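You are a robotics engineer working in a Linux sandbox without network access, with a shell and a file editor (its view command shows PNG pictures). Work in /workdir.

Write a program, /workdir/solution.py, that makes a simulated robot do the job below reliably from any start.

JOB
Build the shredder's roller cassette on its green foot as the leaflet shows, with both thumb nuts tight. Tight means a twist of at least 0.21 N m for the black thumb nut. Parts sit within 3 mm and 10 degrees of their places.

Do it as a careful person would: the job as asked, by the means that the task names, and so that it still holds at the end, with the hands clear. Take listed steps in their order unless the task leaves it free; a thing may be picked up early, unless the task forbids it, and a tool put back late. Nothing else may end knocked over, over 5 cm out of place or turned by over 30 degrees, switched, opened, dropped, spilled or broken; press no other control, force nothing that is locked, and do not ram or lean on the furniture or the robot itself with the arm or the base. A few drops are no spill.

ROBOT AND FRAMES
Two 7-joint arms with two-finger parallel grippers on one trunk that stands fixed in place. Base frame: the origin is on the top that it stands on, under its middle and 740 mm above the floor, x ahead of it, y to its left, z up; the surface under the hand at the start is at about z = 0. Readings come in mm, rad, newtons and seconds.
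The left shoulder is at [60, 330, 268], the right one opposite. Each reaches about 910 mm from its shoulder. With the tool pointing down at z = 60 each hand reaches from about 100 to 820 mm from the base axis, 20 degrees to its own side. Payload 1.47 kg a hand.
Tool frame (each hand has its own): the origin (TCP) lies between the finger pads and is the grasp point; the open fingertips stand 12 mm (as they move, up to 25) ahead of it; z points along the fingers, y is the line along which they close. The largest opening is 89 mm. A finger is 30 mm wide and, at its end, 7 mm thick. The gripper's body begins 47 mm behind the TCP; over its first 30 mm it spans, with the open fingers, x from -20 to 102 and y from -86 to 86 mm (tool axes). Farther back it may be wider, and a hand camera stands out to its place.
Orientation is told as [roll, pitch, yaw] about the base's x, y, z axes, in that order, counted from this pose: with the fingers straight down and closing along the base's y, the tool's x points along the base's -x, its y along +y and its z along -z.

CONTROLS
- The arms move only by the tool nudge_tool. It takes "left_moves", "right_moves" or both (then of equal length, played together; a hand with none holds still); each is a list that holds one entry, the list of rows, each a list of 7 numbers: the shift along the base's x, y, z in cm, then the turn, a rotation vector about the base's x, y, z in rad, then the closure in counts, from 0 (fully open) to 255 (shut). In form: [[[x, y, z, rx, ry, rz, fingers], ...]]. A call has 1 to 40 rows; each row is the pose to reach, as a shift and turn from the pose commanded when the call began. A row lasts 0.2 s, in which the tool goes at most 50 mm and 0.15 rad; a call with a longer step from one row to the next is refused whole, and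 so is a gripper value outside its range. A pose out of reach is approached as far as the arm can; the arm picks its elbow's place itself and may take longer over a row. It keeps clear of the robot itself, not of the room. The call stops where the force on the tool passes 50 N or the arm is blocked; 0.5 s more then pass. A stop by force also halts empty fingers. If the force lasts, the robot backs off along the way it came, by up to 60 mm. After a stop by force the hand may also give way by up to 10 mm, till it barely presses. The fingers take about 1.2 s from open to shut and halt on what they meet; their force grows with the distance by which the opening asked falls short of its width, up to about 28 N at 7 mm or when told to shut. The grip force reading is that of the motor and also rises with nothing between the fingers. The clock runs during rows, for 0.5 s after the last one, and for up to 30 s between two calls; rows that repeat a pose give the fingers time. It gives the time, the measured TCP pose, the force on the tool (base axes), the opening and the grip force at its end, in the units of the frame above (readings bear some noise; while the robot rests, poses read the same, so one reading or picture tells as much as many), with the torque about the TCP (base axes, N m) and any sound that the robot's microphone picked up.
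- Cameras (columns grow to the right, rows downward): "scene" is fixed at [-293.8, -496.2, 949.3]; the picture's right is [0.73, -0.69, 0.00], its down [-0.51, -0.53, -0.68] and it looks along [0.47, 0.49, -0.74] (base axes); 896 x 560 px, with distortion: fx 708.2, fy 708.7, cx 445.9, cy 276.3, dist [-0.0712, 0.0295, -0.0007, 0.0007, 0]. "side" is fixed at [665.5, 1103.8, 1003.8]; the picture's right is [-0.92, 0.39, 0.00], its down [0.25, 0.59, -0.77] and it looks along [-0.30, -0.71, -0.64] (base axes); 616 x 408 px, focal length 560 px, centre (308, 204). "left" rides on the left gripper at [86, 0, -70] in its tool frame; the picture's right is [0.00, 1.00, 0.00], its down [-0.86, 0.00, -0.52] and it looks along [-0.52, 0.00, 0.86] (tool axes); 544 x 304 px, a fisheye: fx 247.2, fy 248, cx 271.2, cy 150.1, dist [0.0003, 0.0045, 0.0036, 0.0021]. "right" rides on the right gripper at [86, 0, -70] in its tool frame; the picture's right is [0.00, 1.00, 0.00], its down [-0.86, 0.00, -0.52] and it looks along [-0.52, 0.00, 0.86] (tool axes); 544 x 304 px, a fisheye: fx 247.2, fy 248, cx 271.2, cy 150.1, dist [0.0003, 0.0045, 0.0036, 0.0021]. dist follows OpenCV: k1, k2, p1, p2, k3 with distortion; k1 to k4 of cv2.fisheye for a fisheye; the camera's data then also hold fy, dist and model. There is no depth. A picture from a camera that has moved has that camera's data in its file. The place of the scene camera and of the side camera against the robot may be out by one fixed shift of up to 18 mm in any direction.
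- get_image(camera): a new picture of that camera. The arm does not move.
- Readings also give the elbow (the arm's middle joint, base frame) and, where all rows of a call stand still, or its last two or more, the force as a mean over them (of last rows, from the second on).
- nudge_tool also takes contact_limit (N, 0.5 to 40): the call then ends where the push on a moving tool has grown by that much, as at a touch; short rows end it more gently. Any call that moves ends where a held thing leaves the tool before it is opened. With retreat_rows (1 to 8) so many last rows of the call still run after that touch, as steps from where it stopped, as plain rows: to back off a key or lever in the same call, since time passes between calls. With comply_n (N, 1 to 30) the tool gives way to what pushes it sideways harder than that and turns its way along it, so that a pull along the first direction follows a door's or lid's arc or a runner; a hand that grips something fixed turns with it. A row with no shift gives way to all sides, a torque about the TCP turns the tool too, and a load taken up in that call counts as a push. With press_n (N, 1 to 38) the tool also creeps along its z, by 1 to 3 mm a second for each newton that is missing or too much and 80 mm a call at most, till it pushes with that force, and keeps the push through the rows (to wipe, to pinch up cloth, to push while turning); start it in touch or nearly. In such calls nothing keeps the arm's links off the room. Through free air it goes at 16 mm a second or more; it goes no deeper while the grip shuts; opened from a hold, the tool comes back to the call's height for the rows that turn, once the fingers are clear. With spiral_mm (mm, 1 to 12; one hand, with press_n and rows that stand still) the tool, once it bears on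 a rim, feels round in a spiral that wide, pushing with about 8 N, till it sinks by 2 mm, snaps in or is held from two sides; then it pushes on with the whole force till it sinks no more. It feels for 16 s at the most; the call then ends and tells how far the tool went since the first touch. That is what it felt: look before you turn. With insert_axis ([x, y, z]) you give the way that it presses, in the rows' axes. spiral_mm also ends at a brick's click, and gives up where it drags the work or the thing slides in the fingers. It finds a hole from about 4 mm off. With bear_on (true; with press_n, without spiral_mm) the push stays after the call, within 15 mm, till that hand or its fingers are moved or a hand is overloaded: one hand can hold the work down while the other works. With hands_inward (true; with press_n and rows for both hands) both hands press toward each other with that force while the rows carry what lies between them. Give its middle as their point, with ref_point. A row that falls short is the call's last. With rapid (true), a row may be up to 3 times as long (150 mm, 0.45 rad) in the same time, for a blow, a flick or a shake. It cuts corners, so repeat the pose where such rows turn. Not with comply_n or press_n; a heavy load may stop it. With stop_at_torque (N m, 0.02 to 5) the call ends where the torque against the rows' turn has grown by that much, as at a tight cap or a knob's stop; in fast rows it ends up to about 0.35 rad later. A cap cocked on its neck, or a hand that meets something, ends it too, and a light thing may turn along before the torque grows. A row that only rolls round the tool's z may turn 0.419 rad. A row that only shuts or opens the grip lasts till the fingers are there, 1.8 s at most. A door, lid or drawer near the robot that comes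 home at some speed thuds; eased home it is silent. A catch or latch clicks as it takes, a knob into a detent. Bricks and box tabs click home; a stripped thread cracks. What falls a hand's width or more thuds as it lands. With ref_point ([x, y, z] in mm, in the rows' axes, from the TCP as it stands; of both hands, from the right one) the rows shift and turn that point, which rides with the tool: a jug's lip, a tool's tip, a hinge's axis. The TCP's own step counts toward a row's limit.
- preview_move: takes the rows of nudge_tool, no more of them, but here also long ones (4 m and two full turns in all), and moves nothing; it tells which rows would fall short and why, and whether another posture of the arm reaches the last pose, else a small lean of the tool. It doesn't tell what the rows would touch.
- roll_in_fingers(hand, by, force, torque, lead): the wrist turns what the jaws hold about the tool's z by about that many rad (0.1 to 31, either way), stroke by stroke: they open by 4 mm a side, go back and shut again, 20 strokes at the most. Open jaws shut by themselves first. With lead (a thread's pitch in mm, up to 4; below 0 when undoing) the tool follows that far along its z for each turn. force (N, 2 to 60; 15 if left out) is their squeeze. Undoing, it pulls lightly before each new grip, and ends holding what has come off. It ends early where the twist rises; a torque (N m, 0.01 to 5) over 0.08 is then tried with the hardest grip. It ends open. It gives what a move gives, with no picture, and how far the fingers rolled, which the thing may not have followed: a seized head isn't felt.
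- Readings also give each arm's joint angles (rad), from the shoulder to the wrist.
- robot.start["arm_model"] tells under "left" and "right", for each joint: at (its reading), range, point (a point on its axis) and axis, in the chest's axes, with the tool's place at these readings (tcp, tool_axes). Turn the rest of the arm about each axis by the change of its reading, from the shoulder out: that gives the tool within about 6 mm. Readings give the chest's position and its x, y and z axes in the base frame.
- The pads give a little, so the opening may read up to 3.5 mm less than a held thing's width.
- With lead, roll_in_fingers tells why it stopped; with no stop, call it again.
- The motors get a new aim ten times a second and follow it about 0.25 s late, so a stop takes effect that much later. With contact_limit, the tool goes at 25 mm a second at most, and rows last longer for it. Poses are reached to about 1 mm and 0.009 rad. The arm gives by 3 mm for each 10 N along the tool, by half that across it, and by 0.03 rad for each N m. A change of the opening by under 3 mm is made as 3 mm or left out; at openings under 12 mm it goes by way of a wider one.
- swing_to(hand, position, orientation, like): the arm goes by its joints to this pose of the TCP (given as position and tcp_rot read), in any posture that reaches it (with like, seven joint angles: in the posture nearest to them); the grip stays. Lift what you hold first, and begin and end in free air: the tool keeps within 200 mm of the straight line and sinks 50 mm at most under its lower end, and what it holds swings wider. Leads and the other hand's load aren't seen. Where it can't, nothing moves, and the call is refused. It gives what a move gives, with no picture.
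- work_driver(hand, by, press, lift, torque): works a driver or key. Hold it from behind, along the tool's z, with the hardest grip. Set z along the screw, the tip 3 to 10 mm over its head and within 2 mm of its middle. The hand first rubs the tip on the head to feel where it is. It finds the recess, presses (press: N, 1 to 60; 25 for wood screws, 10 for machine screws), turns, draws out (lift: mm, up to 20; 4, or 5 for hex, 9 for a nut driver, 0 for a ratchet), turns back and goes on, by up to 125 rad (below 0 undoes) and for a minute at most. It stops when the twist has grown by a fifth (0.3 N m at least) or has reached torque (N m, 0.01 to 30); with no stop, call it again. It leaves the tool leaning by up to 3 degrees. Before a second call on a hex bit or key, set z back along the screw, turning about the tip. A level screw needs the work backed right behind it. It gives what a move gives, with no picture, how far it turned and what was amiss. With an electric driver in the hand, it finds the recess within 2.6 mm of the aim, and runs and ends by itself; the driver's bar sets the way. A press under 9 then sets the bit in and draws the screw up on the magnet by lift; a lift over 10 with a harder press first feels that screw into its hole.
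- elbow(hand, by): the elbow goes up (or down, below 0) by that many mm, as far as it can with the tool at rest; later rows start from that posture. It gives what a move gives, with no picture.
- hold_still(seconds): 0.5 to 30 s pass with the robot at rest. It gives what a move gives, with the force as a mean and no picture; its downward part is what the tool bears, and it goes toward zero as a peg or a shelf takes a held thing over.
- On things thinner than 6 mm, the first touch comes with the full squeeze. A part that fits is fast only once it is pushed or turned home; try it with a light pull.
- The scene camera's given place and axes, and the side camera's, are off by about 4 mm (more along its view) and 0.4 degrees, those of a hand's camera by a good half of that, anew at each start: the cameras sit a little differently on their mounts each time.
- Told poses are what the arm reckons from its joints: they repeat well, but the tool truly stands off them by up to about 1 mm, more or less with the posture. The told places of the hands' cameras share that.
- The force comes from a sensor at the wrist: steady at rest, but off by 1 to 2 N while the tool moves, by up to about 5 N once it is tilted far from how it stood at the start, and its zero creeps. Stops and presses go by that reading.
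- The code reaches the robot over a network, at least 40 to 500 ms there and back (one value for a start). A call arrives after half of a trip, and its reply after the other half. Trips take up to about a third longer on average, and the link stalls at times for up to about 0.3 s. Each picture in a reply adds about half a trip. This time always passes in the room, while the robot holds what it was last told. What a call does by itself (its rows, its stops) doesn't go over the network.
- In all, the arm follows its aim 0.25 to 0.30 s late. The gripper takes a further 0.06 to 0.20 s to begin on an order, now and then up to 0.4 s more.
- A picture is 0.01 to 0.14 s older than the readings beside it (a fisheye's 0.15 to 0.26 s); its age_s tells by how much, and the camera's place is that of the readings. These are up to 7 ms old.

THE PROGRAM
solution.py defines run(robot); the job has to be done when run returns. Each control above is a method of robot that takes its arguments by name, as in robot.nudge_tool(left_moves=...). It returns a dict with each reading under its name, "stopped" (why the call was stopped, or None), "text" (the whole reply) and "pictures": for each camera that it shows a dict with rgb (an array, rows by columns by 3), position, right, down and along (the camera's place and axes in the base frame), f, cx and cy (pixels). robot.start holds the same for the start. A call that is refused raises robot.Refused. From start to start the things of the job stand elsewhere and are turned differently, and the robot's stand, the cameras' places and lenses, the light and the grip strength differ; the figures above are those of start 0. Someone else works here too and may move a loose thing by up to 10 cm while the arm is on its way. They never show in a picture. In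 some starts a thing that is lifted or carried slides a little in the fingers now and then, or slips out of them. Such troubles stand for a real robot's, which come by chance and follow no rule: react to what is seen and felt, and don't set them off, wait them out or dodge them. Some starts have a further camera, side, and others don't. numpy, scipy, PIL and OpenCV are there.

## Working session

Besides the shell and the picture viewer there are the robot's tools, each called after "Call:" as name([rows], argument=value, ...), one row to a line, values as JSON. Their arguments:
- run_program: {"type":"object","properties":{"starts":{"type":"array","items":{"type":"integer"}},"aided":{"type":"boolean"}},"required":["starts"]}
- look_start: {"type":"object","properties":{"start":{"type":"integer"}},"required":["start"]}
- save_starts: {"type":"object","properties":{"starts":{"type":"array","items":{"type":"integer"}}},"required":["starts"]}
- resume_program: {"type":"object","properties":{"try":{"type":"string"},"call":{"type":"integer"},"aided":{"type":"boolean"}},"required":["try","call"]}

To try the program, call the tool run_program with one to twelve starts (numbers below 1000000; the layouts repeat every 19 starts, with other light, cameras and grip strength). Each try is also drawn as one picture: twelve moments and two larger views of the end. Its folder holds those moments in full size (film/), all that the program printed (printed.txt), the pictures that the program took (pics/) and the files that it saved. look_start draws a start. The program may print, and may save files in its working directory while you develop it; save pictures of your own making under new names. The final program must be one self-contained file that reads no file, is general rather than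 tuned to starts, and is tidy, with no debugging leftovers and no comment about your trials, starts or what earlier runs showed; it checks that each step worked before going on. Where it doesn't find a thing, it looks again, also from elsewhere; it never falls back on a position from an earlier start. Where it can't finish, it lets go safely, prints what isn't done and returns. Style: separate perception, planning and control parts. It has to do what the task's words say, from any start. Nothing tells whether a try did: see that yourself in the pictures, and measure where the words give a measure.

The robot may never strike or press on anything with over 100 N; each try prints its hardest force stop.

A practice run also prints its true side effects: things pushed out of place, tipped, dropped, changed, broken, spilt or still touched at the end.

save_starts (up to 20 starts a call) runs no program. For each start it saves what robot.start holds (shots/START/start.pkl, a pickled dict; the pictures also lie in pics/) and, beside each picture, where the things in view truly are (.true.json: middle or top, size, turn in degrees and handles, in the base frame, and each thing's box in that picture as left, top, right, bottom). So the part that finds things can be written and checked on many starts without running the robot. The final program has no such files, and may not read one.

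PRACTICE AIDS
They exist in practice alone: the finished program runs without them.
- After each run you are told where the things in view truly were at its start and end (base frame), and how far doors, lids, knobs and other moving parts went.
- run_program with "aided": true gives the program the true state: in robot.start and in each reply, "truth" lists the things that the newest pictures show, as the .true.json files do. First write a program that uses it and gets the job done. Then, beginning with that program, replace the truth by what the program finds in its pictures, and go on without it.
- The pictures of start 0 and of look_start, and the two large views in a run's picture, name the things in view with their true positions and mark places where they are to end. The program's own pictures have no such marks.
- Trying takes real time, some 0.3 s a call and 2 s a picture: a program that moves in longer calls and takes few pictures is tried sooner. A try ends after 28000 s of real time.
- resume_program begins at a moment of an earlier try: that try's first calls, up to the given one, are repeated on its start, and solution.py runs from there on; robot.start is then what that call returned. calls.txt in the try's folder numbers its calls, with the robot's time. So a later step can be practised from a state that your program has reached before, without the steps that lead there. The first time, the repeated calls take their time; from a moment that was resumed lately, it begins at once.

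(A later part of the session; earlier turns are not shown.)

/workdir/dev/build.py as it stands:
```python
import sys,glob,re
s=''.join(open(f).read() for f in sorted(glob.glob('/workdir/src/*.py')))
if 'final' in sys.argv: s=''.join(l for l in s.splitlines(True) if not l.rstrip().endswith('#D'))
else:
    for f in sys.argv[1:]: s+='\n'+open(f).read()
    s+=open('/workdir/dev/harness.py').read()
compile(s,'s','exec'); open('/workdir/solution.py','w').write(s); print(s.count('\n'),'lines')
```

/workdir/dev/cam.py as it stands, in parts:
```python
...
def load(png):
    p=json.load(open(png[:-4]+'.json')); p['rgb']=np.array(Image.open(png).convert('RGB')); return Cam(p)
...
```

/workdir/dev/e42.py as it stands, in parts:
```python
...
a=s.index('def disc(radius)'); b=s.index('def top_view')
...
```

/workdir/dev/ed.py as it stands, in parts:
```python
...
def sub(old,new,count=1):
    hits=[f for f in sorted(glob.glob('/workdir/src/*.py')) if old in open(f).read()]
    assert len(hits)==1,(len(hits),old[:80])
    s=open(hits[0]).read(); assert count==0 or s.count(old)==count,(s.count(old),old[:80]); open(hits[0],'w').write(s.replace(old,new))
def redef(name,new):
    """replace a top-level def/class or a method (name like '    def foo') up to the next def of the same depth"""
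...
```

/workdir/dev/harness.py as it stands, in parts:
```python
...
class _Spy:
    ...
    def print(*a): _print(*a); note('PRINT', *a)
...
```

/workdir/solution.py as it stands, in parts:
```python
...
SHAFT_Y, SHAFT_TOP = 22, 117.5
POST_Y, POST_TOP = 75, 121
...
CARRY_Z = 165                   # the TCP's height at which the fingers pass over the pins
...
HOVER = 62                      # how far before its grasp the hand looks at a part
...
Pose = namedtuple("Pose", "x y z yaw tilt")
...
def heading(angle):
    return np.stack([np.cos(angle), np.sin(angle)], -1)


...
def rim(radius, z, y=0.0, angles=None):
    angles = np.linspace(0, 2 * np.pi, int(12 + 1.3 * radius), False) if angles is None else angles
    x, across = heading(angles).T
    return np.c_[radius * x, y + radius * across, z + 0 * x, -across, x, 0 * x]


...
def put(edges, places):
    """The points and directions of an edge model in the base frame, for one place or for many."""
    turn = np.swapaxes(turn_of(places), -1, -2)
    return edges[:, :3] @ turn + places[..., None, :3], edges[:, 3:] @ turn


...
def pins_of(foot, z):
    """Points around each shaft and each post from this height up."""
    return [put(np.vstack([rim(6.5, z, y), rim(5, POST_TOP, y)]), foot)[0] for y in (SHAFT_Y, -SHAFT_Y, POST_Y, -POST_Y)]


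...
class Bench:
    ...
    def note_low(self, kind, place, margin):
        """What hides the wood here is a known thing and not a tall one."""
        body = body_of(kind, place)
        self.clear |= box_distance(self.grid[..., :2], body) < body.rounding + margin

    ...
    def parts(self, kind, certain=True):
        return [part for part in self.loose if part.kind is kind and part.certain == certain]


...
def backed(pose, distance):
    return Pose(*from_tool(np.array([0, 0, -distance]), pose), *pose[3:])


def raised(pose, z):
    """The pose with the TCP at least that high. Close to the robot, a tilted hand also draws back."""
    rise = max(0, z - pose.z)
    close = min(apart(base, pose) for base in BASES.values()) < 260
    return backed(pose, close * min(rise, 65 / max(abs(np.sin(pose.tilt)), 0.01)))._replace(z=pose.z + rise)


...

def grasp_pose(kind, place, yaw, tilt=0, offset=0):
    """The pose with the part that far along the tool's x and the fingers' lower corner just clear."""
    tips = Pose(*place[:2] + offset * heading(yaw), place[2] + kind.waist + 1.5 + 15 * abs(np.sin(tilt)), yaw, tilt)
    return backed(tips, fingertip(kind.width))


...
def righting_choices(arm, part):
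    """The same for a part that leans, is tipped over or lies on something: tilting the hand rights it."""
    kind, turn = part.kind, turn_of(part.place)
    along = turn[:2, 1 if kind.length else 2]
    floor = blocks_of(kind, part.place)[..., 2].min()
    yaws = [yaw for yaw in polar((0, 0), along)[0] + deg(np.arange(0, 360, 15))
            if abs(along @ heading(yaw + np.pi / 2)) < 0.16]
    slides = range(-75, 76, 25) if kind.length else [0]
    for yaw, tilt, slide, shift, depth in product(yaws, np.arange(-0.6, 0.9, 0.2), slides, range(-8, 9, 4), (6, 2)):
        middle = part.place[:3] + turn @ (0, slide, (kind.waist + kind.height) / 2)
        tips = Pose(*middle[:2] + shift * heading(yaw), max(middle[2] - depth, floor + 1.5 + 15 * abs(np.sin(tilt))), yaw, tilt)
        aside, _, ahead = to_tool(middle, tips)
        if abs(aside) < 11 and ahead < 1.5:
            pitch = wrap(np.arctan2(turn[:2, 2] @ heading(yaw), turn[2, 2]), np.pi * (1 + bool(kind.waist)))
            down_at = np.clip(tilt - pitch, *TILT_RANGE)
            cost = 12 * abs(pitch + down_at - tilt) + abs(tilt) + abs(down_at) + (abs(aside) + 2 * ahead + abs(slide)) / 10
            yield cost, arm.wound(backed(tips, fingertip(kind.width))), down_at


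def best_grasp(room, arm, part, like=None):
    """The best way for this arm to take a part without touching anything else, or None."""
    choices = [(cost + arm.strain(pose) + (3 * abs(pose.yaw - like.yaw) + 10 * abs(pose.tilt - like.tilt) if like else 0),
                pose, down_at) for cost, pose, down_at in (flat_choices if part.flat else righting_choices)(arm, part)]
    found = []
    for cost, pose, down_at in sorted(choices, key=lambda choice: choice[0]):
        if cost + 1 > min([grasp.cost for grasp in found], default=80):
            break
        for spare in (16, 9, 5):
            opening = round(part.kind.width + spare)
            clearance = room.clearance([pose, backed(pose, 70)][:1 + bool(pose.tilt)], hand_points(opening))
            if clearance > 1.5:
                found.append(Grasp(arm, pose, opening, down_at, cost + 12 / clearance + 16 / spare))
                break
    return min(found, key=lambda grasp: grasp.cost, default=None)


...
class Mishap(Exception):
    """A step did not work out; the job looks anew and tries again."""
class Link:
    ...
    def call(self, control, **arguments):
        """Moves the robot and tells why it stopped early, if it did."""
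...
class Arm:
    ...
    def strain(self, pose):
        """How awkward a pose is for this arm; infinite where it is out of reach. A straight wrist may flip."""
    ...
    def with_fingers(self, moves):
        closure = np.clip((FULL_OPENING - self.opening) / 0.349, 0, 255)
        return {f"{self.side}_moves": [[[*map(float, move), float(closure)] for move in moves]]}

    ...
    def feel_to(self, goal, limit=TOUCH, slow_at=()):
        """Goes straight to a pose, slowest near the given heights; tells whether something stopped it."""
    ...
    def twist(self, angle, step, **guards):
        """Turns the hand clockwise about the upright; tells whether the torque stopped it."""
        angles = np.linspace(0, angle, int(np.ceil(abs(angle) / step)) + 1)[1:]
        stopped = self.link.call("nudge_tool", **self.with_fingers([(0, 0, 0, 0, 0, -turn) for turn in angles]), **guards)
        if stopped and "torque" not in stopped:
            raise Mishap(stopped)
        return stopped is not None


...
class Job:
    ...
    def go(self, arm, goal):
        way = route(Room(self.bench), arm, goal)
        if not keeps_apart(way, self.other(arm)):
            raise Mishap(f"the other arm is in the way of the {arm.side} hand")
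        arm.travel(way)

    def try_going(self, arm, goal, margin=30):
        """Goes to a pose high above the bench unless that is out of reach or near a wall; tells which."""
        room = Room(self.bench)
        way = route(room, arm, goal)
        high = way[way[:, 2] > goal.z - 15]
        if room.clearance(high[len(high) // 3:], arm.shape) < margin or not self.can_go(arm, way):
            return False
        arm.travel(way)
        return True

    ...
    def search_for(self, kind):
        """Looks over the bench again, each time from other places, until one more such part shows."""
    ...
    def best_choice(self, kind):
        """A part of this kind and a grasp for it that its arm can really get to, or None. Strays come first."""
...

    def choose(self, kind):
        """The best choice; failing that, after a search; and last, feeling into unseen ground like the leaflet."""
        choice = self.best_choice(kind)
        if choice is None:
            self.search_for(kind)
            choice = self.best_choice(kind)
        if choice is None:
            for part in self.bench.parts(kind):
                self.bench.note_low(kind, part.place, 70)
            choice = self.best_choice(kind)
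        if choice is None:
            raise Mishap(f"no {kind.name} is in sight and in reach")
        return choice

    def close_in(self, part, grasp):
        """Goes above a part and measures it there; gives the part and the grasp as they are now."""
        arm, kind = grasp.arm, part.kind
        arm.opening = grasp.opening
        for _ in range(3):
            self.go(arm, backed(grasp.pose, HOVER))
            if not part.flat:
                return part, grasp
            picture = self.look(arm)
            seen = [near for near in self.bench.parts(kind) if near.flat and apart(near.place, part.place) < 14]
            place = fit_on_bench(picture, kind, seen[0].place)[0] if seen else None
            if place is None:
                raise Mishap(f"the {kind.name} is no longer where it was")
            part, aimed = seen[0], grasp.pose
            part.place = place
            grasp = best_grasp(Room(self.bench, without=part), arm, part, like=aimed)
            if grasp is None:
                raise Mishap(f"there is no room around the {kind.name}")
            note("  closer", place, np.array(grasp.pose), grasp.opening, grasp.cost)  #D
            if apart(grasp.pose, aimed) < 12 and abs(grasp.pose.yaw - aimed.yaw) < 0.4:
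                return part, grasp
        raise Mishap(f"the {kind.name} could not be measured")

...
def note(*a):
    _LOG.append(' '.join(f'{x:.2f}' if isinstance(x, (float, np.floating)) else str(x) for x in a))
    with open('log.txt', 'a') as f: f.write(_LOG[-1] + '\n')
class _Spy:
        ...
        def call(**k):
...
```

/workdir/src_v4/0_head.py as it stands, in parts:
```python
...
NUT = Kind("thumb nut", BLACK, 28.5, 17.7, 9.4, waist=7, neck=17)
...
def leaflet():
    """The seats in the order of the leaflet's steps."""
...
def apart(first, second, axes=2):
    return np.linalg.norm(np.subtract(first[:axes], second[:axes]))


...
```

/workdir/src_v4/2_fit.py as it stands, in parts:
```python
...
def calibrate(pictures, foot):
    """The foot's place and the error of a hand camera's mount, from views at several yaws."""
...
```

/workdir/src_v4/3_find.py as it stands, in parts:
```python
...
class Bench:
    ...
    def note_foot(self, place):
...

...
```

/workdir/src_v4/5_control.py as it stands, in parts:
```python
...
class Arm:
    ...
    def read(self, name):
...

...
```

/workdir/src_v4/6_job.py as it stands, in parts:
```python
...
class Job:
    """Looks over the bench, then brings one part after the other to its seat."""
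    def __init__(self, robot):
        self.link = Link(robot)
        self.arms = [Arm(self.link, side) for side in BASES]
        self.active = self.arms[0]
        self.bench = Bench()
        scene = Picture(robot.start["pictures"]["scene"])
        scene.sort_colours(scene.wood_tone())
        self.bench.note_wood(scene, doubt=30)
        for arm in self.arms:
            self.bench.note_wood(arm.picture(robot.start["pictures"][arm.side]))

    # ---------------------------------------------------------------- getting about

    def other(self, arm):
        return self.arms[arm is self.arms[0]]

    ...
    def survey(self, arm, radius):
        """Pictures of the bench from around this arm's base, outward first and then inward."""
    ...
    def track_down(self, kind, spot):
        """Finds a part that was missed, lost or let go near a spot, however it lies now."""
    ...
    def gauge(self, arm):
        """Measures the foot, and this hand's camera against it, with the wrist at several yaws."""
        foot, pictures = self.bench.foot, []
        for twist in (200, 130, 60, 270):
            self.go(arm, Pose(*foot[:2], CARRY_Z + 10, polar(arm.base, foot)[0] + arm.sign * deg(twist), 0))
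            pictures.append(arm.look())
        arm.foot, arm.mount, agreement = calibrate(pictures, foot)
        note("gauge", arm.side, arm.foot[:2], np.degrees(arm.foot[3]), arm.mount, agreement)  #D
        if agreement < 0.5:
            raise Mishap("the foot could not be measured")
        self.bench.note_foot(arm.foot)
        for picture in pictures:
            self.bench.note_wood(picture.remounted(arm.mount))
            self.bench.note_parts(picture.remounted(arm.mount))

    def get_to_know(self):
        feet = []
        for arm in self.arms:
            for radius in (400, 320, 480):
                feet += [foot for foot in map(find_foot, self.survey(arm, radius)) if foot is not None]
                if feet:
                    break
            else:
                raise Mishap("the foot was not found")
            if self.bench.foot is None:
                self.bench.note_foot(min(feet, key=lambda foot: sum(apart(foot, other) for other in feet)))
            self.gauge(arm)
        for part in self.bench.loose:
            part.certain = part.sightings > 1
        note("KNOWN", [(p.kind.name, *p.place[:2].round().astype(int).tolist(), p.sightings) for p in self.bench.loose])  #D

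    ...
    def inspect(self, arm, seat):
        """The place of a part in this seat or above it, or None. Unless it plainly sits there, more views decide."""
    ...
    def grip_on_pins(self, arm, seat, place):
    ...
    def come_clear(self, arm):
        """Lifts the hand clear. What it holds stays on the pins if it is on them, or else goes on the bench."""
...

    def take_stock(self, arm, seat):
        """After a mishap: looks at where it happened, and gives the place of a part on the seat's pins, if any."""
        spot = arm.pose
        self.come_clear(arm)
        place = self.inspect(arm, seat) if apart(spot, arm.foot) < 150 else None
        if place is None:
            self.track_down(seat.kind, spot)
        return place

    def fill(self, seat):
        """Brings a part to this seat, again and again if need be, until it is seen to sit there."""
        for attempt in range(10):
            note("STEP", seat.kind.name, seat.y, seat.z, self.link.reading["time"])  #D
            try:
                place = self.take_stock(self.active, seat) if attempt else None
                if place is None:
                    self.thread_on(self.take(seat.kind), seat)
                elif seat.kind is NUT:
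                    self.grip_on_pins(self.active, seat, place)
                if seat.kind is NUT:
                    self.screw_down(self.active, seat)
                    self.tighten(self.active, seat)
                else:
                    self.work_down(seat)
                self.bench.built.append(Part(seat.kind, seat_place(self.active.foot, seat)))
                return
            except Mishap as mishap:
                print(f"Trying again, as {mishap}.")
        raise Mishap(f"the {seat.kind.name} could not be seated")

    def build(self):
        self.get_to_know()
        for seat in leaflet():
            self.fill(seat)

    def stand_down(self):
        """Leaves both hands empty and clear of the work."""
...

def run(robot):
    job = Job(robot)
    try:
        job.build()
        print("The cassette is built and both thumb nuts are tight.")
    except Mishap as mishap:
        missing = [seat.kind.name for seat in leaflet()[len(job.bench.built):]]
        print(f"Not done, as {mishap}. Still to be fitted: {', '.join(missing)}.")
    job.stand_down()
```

View /workdir/tmp/a.png

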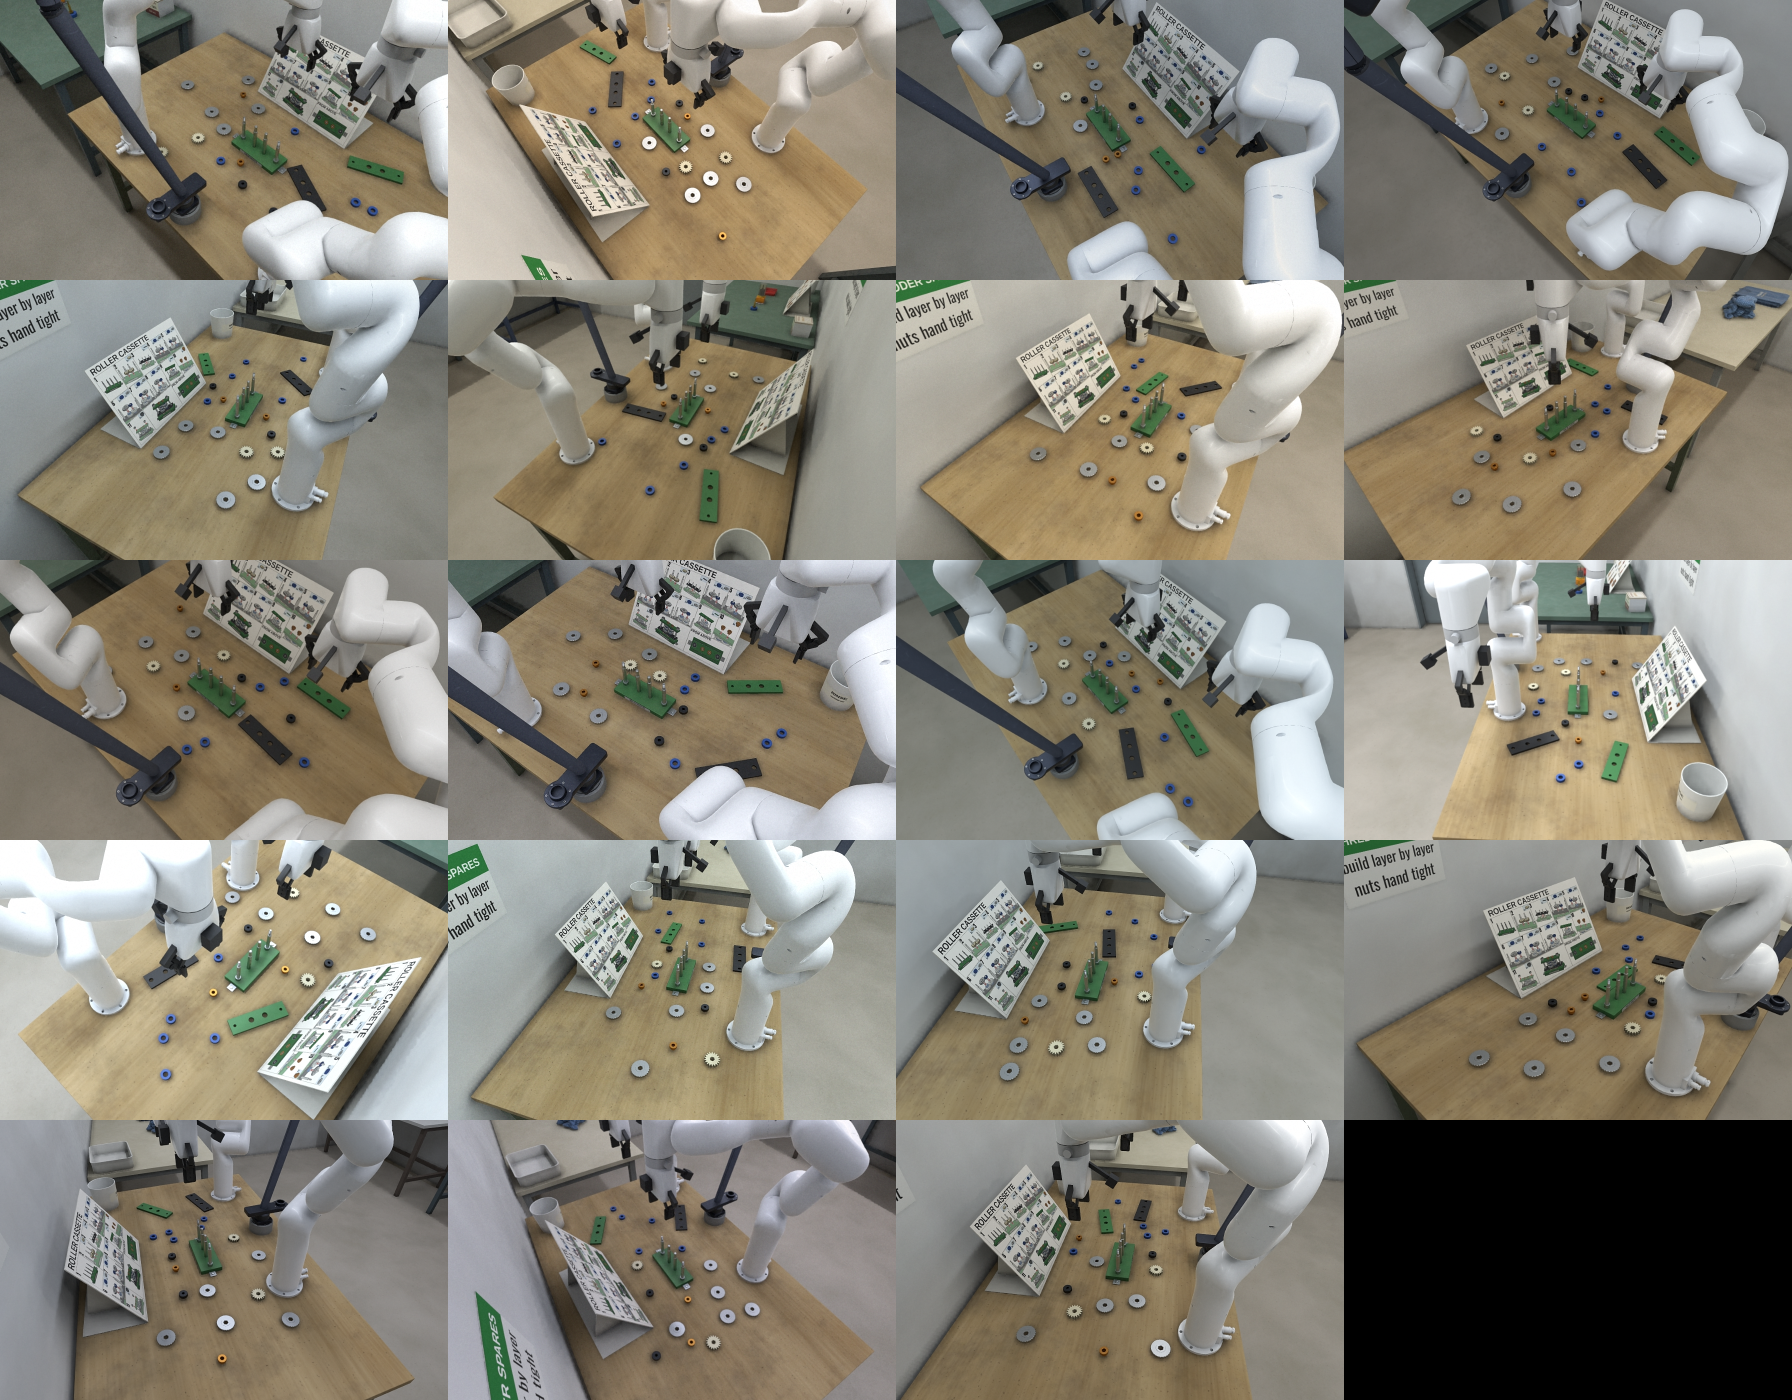

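```bash
cd /workdir/dev; cat > v26.py <<'E'
import cv2,numpy as np,pickle,glob
def pics(s):
    d=pickle.load(open(f'/workdir/shots/{s}/start.pkl','rb'))['pictures']
    return [np.asarray(d[c]['rgb']).astype(np.uint8) for c in ('scene','side') if c in d]
up=lambda im:cv2.resize(im,None,fx=3,fy=3,interpolation=cv2.INTER_CUBIC)
src=up(pics(15)[0])
# corners of the board in layout 15 (from the montage, x2 x3)
c=np.float32([[1483-1344,910-840],[1573-1344,877-840],[1603-1344,957-840],[1523-1344,997-840]])*6
W,H=600,420
ref=cv2.warpPerspective(src,cv2.getPerspectiveTransform(c,np.float32([[0,0],[W,0],[W,H],[0,H]])),(W,H))
sift=cv2.AffineFeature_create(cv2.SIFT_create(1500),3,0)
kr,dr=sift.detectAndCompute(ref,None); out=[]
s1=cv2.SIFT_create(8000,contrastThreshold=0.02)
for s in range(19):
    best=None
    for im in pics(s):
        im=up(im); k,d=s1.detectAndCompute(im,None)
        m=[a for a,b in cv2.BFMatcher().knnMatch(d,dr,k=2) if a.distance<0.95*b.distance and a.distance<260]
        if len(m)<8: continue
        Hm,inl=cv2.findHomography(np.float32([k[a.queryIdx].pt for a in m]),np.float32([kr[a.trainIdx].pt for a in m]),cv2.USAC_MAGSAC,5,maxIters=50000)
        if Hm is None: continue
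        w=cv2.warpPerspective(im,Hm,(W,H),flags=cv2.INTER_CUBIC)
        sc=np.corrcoef(w[...,0].ravel(),ref[...,0].ravel())[0,1]
        if best is None or sc>best[0]: best=(sc,w)
    print(s,round(best[0],2),end='; '); w=best[1]
    w=(w/np.percentile(w.reshape(-1,3),85,axis=0)*235).clip(0,255).astype(np.uint8)
    w=cv2.resize(w,(450,315),interpolation=cv2.INTER_AREA); cv2.putText(w,str(s),(400,30),0,0.9,(255,0,0),2); out.append(w)
out.append(np.zeros_like(w))
cv2.imwrite('/workdir/tmp/a.png',np.vstack([np.hstack(out[i*4:i*4+4]) for i in range(5)])[...,::-1])
E
time python3 v26.py
```

```text
0 0.9; 1 0.95; 2 0.93; 3 0.94; 4 0.98; 5 0.95; 6 0.98; 7 0.88; 8 0.97; 9 0.97; 10 0.95; 11 0.95; 12 0.96; 13 0.97; 14 0.97; 15 1.0; 16 0.96; 17 0.97; 18 0.97; 
real	0m48.431s
user	1m13.585s
sys	0m5.294s
```

View /workdir/tmp/a.png

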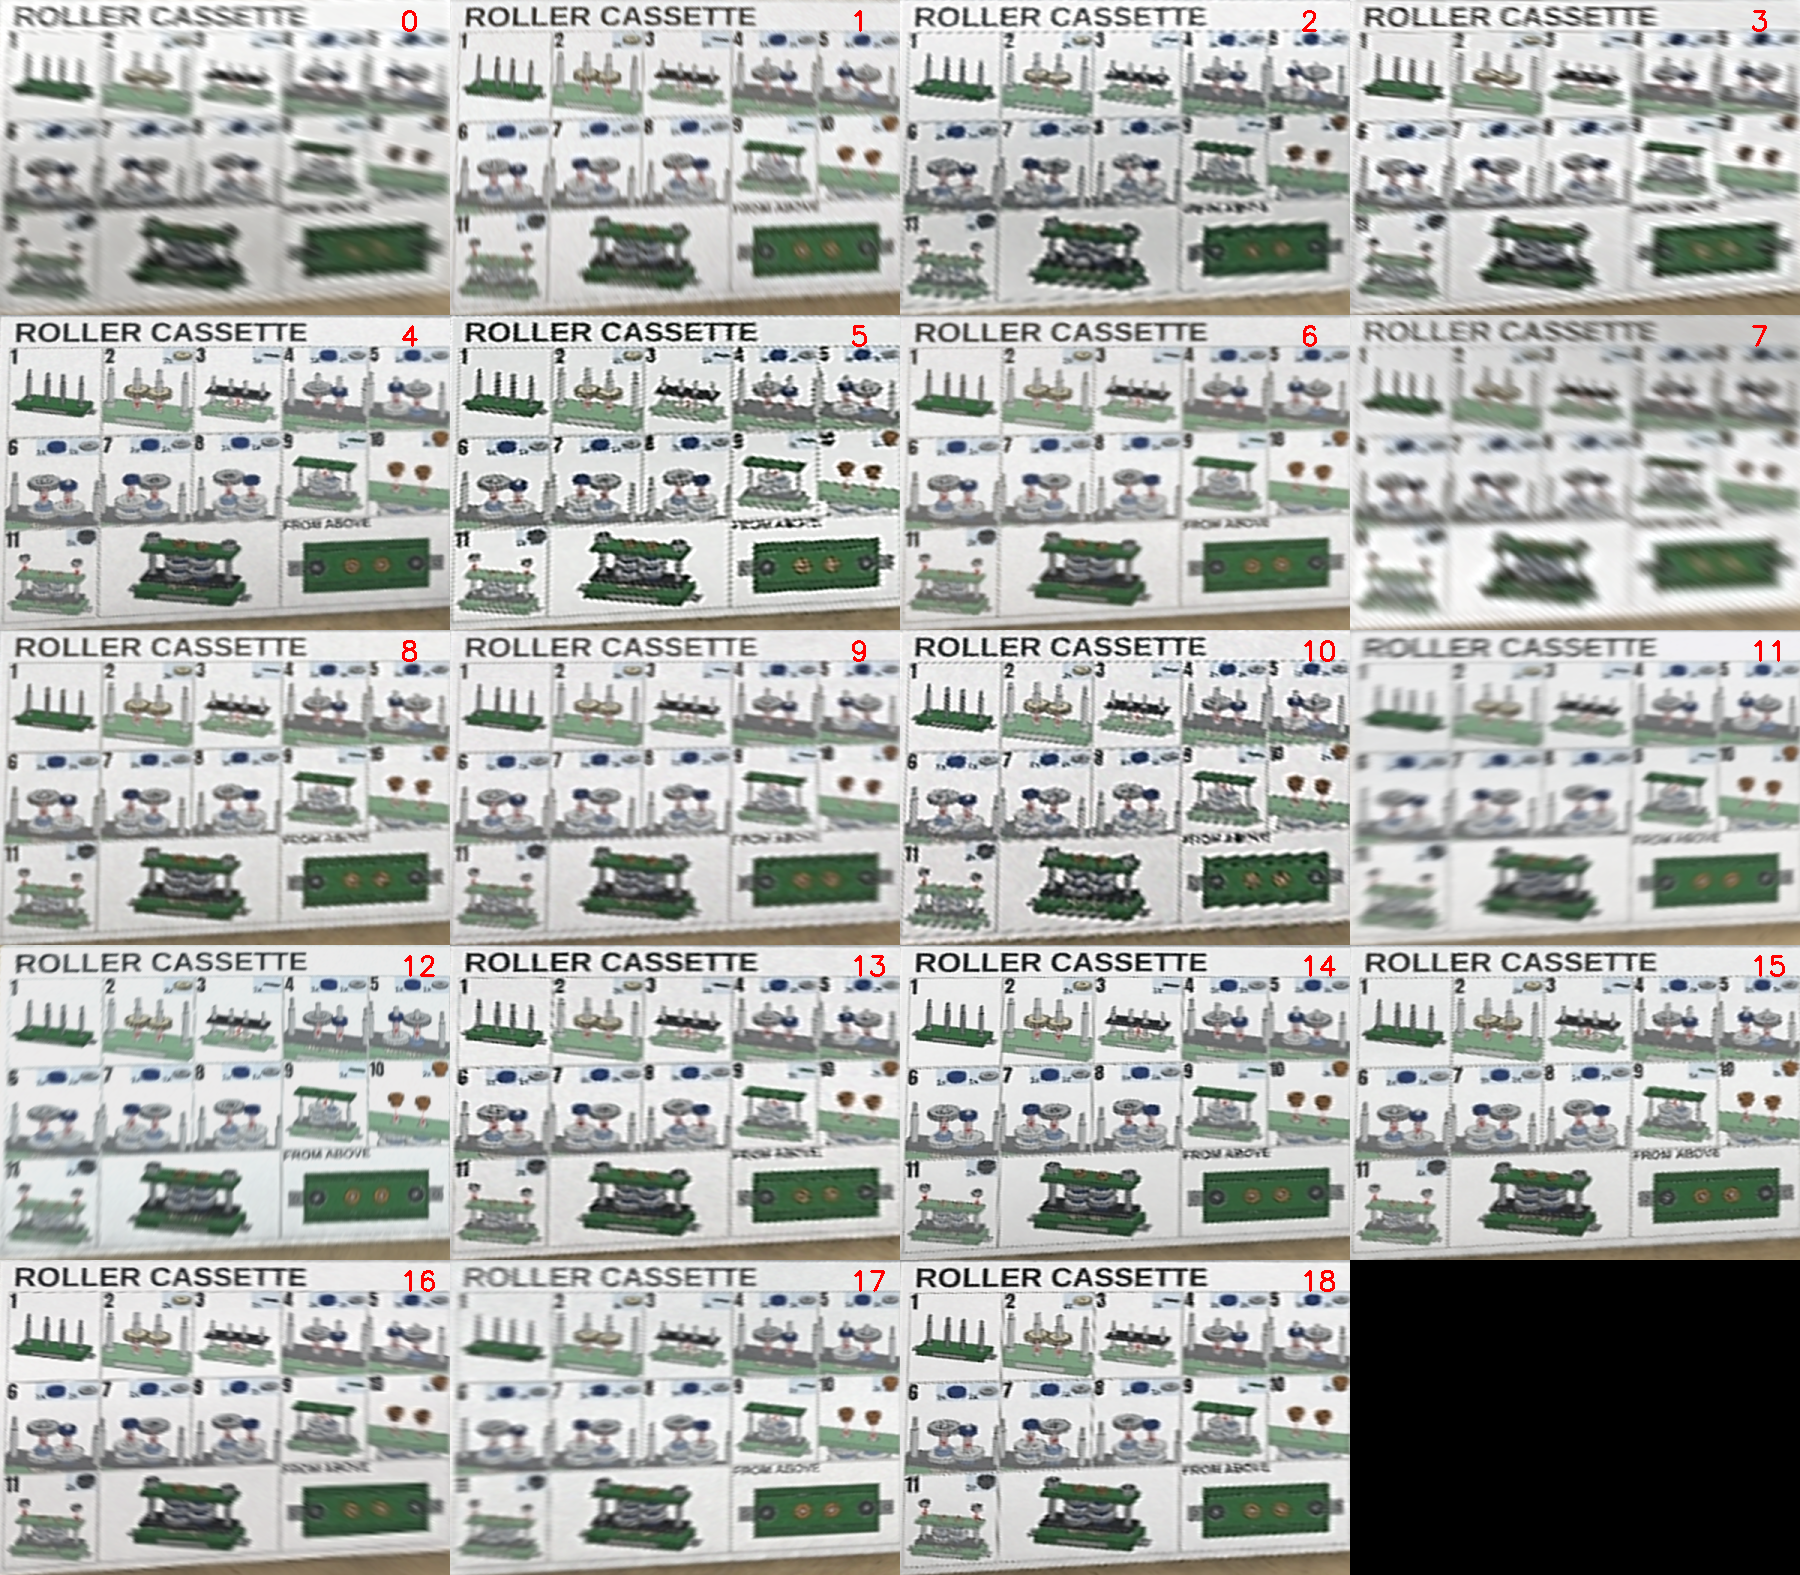

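```bash
cd /workdir/dev; cat ed.py; python3 build.py final; awk 'length>120{print FILENAME": "FNR": "length}' ../solution.py; python3 -m pyflakes ../solution.py 2>&1 | head; python3 -m pycodestyle --version; grep -n "side\b" ../src/6_job.py | head -3
```

```text
import glob
def sub(old,new,count=1):
    hits=[f for f in sorted(glob.glob('/workdir/src/*.py')) if old in open(f).read()]
    assert len(hits)==1,(len(hits),old[:80])
    s=open(hits[0]).read(); assert count==0 or s.count(old)==count,(s.count(old),old[:80]); open(hits[0],'w').write(s.replace(old,new))
def redef(name,new):
    """replace a top-level def/class or a method (name like '    def foo') up to the next def of the same depth"""
    import re
    hits=[f for f in sorted(glob.glob('/workdir/src/*.py')) if '\n'+name+'(' in open(f).read()]
    assert len(hits)==1,(len(hits),name)
    s=open(hits[0]).read(); a=s.index('\n'+name+'(')+1; ind=len(name)-len(name.lstrip())
    m=re.compile(r'\n+(?= {0,%d}[^ \n])'%ind).search(s,s.index(':\n',a))
    b=m.start() if m else len(s.rstrip('\n'))
    open(hits[0],'w').write(s[:a]+new.strip('\n')+s[b:])
1759 lines
../solution.py: 621: 121
../solution.py: 1041: 128
../solution.py: 1046: 123
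../solution.py: 1052: 122
../solution.py: 1296: 122
python3.13: No module named pyflakes
8:        self.arms = [Arm(self.link, side) for side in BASES]
15:            self.bench.note_wood(arm.picture(robot.start["pictures"][arm.side]))
28:            raise Mishap(f"the other arm is in the way of the {arm.side} hand")
python3.13: No module named pycodestyle
```

```bash
cd /workdir/dev; cat > e70.py <<'E'
from ed import *
redef('    def choose','''
    def choose(self, kind):
        """The best choice; failing that, after a search; and last, feeling a little way into unseen space."""
        choice = self.best_choice(kind)
        if choice is None:
            self.search_for(kind)
            choice = self.best_choice(kind)
        for margin in (25, 40, 55, 70):
            if choice is None:
                note("  margin", margin)  #D
                for part in self.bench.parts(kind):
                    self.bench.note_low(kind, part.place, margin)
                choice = self.best_choice(kind)
        if choice is None:
            raise Mishap(f"no {kind.name} is in sight and in reach")
        return choice
''')
sub('''    def try_going(self''','''    def descend(self, arm, goal):
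        """Goes above a pose and feels its way down to it."""
        self.go(arm, raised(goal, CARRY_Z))
        if arm.feel_to(goal):
            raise Mishap(f"the {arm.side} hand met something on its way down")

    def try_going(self''')
sub('''            self.go(arm, backed(grasp.pose, HOVER))
''','''            self.descend(arm, backed(grasp.pose, HOVER))
''')
sub('''    return [put(np.vstack([rim(6.5, z, y), rim(5, POST_TOP, y)]), foot)[0] for y in (SHAFT_Y, -SHAFT_Y, POST_Y, -POST_Y)]''',
'''    return [put(np.vstack([rim(6.5, z, y), rim(5, POST_TOP, y)]), foot)[0]
            for y in (SHAFT_Y, -SHAFT_Y, POST_Y, -POST_Y)]''')
sub('''        tips = Pose(*middle[:2] + shift * heading(yaw), max(middle[2] - depth, floor + 1.5 + 15 * abs(np.sin(tilt))), yaw, tilt)
''','''        z = max(middle[2] - depth, floor + tips_above(tilt))
        tips = Pose(*middle[:2] + shift * heading(yaw), z, yaw, tilt)
''')
sub('''            cost = 12 * abs(pitch + down_at - tilt) + abs(tilt) + abs(down_at) + (abs(aside) + 2 * ahead + abs(slide)) / 10
''','''            off_centre = abs(aside) + 2 * ahead + abs(slide)
            cost = 12 * abs(pitch + down_at - tilt) + abs(tilt) + abs(down_at) + off_centre / 10
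''')
sub('''def grasp_pose(kind, place, yaw, tilt=0, offset=0):''','''def tips_above(tilt):
    """How high the middle of the fingertips stands when their lower corner is just clear."""
    return 1.5 + 15 * abs(np.sin(tilt))


def grasp_pose(kind, place, yaw, tilt=0, offset=0):''')
sub('''place[2] + kind.waist + 1.5 + 15 * abs(np.sin(tilt)), yaw, tilt)''','''place[2] + kind.waist + tips_above(tilt), yaw, tilt)''')
sub('''    """The best way for this arm to take a part without touching anything else, or None."""
    choices = [(cost + arm.strain(pose) + (3 * abs(pose.yaw - like.yaw) + 10 * abs(pose.tilt - like.tilt) if like else 0),
                pose, down_at) for cost, pose, down_at in (flat_choices if part.flat else righting_choices)(arm, part)]
''','''    """The best way for this arm to take a part without touching anything else, or None. It keeps close to like."""
    def change(pose):
        return 3 * abs(pose.yaw - like.yaw) + 10 * abs(pose.tilt - like.tilt) if like else 0

    choices = [(cost + arm.strain(pose) + change(pose), pose, down_at)
               for cost, pose, down_at in (flat_choices if part.flat else righting_choices)(arm, part)]
''')
sub('''        stopped = self.link.call("nudge_tool", **self.with_fingers([(0, 0, 0, 0, 0, -turn) for turn in angles]), **guards)
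''','''        rows = self.with_fingers([(0, 0, 0, 0, 0, -turn) for turn in angles])
        stopped = self.link.call("nudge_tool", **rows, **guards)
''')
E
python3 e70.py; python3 build.py final; awk 'length>120{print FILENAME": "FNR": "length}' ../solution.py; cat x_drop.py x_d1.py
```

```text
1778 lines
# practice only: lets each part go once, somewhere on its way, to see how the recovery copes
_thread_on = Job.thread_on; _dropped = {}; _rng = None
def _thread(self, arm, seat):
    global _rng
    if _rng is None: _rng = np.random.default_rng(int(abs(self.link.reading['time'] * 10)))
    if _dropped.get(seat, 0) >= DROPS.get(seat.kind.name, 1): return _thread_on(self, arm, seat)
    _dropped[seat] = _dropped.get(seat, 0) + 1
    way = next(w for w in ways_to_pins(Room(self.bench), arm, pose_over(arm, seat, POST_TOP + 12)) if self.can_go(arm, w))[:40]
    k = int(_rng.integers(3, max(4, int(len(way) * UPTO) - 1)))
    rows = arm.rows(way[:k + 3]); key = next(iter(rows))
    for row in rows[key][0][k:]: row[6] = float(max(0, (FULL_OPENING - seat.kind.width - 5) / 0.349))
    self.link.call('nudge_tool', **rows); arm.parked = False
    arm.load = None; arm.opening = seat.kind.width + 5
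    note('DROP', seat.kind.name, k, len(way), np.round(way[k][:3] - np.r_[arm.foot[:2], 0]))
    raise Mishap('(practice drop)')
Job.thread_on = _thread
_note_stray = Bench.note_stray; _cases = []
def _ns(self, pictures, kind, spot):
    b = copy.copy(self); b.loose = copy.deepcopy(self.loose); b.built = list(self.built); b.clear = None; b.grid = None
    ok = _note_stray(self, pictures, kind, spot)
    note('  CASE', len(_cases), ok)
    ps = []
    for p in pictures:
        ps.append(dict(rgb=p.smooth.clip(0, 255).astype(np.uint8), **{k: getattr(p, k) for k in ('position', 'axes', 'focal', 'centre', 'fisheye', 'dist', 'usable', 'colours')}))
    _cases.append(1)
    pickle.dump(dict(pictures=ps, kind=kind.name, spot=np.array(spot), foot=self.foot, found=self.loose[-1].place if ok else None, truth=_TRUTH[0],
        loose=[(p.kind.name, p.place) for p in b.loose], built=[(p.kind.name, p.place) for p in b.built]), open(f'case{len(_cases) - 1:02d}.pkl', 'wb'))
    return ok
Bench.note_stray = _ns
_TRUTH = [None]; _look = Arm.look
def _lk(self):
    p = _look(self); _TRUTH[0] = self.link.robot.shots[-1]['truth']; return p
Arm.look = _lk
Job.screw_down = lambda self, arm, seat: None
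Job.tighten = lambda self, arm, seat: (arm.let_go(10), arm.travel(line(arm.pose, raised(arm.pose, CARRY_Z))))
DROPS, UPTO = {}, 1.0
_leaflet = leaflet
def leaflet(): s = _leaflet(); return [s[2], s[13], s[14], s[15], s[16], s[17]]
DROPS = {'gear cover': 0, 'end plate': 1, 'bush': 2, 'thumb nut': 2}
```

```bash
cd /workdir/dev; cat > e71.py <<'E'
from ed import *
redef('    def get_to_know','''
    def get_to_know(self, arm):
        """Surveys the bench with this arm, anew from other places until the foot is found and measured."""
        for radius in (400, 320, 480):
            try:
                feet = [foot for foot in map(find_foot, self.survey(arm, radius)) if foot is not None]
                if self.other(arm).foot is None:
                    if not feet:
                        raise Mishap("the foot is not in sight")
                    self.bench.note_foot(min(feet, key=lambda foot: sum(apart(foot, other) for other in feet)))
                return self.gauge(arm)
            except Mishap as mishap:
                print(f"Looking again, as {mishap}.")
        raise Mishap("the foot was not found")
''')
sub('''        arm.foot, arm.mount, agreement = calibrate(pictures, foot)
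        note("gauge", arm.side, arm.foot[:2], np.degrees(arm.foot[3]), arm.mount, agreement)  #D
        if agreement < 0.5:
            raise Mishap("the foot could not be measured")
        self.bench.note_foot(arm.foot)
''','''        foot, mount, agreement = calibrate(pictures, foot)
        note("gauge", arm.side, foot[:2], np.degrees(foot[3]), mount, agreement)  #D
        if agreement < 0.5:
            raise Mishap("the foot could not be measured")
        arm.foot, arm.mount = foot, mount
        self.bench.note_foot(foot)
''')
sub('''        self.get_to_know()
''','''        for arm in self.arms:
            self.get_to_know(arm)
        for part in self.bench.loose:
            part.certain = part.sightings > 1
        note("KNOWN", [(p.kind.name, *p.place[:2].round().astype(int).tolist(), p.sightings) for p in self.bench.loose])  #D
''')
redef('    def take_stock','''
    def take_stock(self, arm, seat, threaded):
        """After a mishap: looks at where it happened, and gives the place of a part on the seat's pins, if any."""
        spot = arm.pose
        self.come_clear(arm)
        place = self.inspect(arm, seat) if threaded or apart(spot, arm.foot) < 150 else None
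        if place is None:
            self.track_down(seat.kind, spot)
        return place
''')
sub('''        for attempt in range(10):
''','''        threaded = False
        for attempt in range(10):
''')
sub('''self.take_stock(self.active, seat) if attempt''','''self.take_stock(self.active, seat, threaded) if attempt''')
sub('''                    self.grip_on_pins(self.active, seat, place)
                if seat.kind is NUT:
''','''                    self.grip_on_pins(self.active, seat, place)
                threaded = True
                if seat.kind is NUT:
''')
redef('def run','''
def run(robot):
    job = Job(robot)
    try:
        job.build()
        print("The cassette is built and both thumb nuts are tight.")
    except Exception as trouble:  # whatever went wrong, the hands still have to let go
        note(traceback.format_exc())  #D
        missing = [seat.kind.name for seat in leaflet()[len(job.bench.built):]]
        print(f"Not done, as {trouble}. Still to be fitted: {', '.join(missing)}.")
    job.stand_down()
''')
E
python3 e71.py; tail -c 200 ../src/6_job.py | cat -A | tail -3; grep -h "^gauge" ../runs/039_*/log.txt | awk '{print $NF}' | sort | tr '\n' ' '; echo; grep -h KNOWN ../runs/039_*/log.txt | python3 -c "
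import sys,collections
for l in sys.stdin:
    p=eval(l[6:]); print(len(p), sum(x[3]>1 for x in p), [x for x in p if x[3]<3])"
```

```text
        missing = [seat.kind.name for seat in leaflet()[len(job.bench.built):]]$
        print(f"Not done, as {trouble}. Still to be fitted: {', '.join(missing)}.")$
    job.stand_down()$
0.82 0.82 0.83 0.83 0.84 0.84 0.84 0.85 0.85 0.85 0.85 0.85 0.85 0.85 0.86 0.86 0.86 0.86 0.87 0.87 0.88 0.88 0.88 0.90 
20 18 [('ring', 800, 361, 1), ('thumb nut', 788, 265, 1)]
21 18 [('ring', 796, 577, 1), ('gear', 795, 414, 1), ('thumb nut', 570, -176, 1)]
20 18 [('thumb nut', 143, -160, 1), ('thumb nut', 512, 321, 1)]
23 18 [('ring', 794, 588, 1), ('thumb nut', 774, 249, 1), ('ring', 788, 397, 1), ('thumb nut', 778, 334, 1), ('ring', 664, -412, 1)]
21 18 [('thumb nut', 788, 414, 1), ('thumb nut', 787, 439, 1), ('thumb nut', 558, -24, 1)]
21 18 [('ring', 798, 554, 1), ('ring', 790, 425, 1), ('thumb nut', 780, 380, 1)]
21 18 [('ring', 796, 368, 1), ('ring', 794, 410, 1), ('thumb nut', 784, 319, 1)]
19 18 [('spacer', 58, -99, 2), ('gear cover', 11, 177, 2), ('thumb nut', 85, 135, 1)]
18 18 []
23 18 [('ring', 796, 566, 1), ('ring', 792, 412, 1), ('thumb nut', 783, 323, 1), ('ring', 597, 287, 1), ('gear', 666, -414, 1)]
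18 18 []
20 18 [('gear', 593, -95, 1), ('ring', 605, -485, 1), ('gear cover', 178, -513, 2)]
```

```bash
cd /workdir; python3 dev/build.py; cat > dev/chk.py <<'E'
# verdict from the last truth in a run's shots + log
import sys,glob,re,pickle,numpy as np
for d in sorted(glob.glob(f'/workdir/runs/{sys.argv[1]}_*'),key=lambda d:int(d.split('start')[-1])):
    L=open(d+'/log.txt').read()
    print(d.split('/')[-1],'built' if 'cassette is built' in L else 'NOT','retries',L.count('Trying again'),'hangs',L.count('HANGS'),'margin',L.count('  margin'),'unflip',L.count('UNFLIP'),'unreach',L.count('unreachable'),re.findall(r'tightened to (\S+)',L),re.findall(r'sim (\d+)',L))
E
python3 dev/chk.py 039
```

```text
1854 lines
039_start19 built retries 3 hangs 1 margin 0 unflip 0 unreach 0 ['0.27', '0.30'] ['1256']
039_start20 built retries 2 hangs 0 margin 0 unflip 0 unreach 0 ['0.27', '0.30'] ['1084']
039_start21 built retries 4 hangs 2 margin 0 unflip 0 unreach 0 ['0.27', '0.24'] ['1556']
039_start22 built retries 0 hangs 1 margin 0 unflip 0 unreach 0 ['0.25', '0.25'] ['1130']
039_start23 built retries 1 hangs 1 margin 0 unflip 0 unreach 0 ['0.30', '0.30'] ['1414']
039_start24 built retries 0 hangs 1 margin 0 unflip 0 unreach 0 ['0.30', '0.30'] ['1052']
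039_start25 built retries 0 hangs 2 margin 0 unflip 0 unreach 0 ['0.25', '0.30'] ['1155']
039_start26 built retries 0 hangs 0 margin 0 unflip 0 unreach 0 ['0.30', '0.27'] ['1129']
039_start27 built retries 3 hangs 1 margin 0 unflip 0 unreach 0 ['0.27', '0.24'] ['1814']
039_start28 built retries 1 hangs 2 margin 0 unflip 0 unreach 0 ['0.27', '0.30'] ['1323']
039_start29 built retries 0 hangs 0 margin 0 unflip 0 unreach 0 ['0.27', '0.30'] ['1054']
039_start30 built retries 0 hangs 0 margin 0 unflip 0 unreach 0 ['0.25', '0.25'] ['1162']
```

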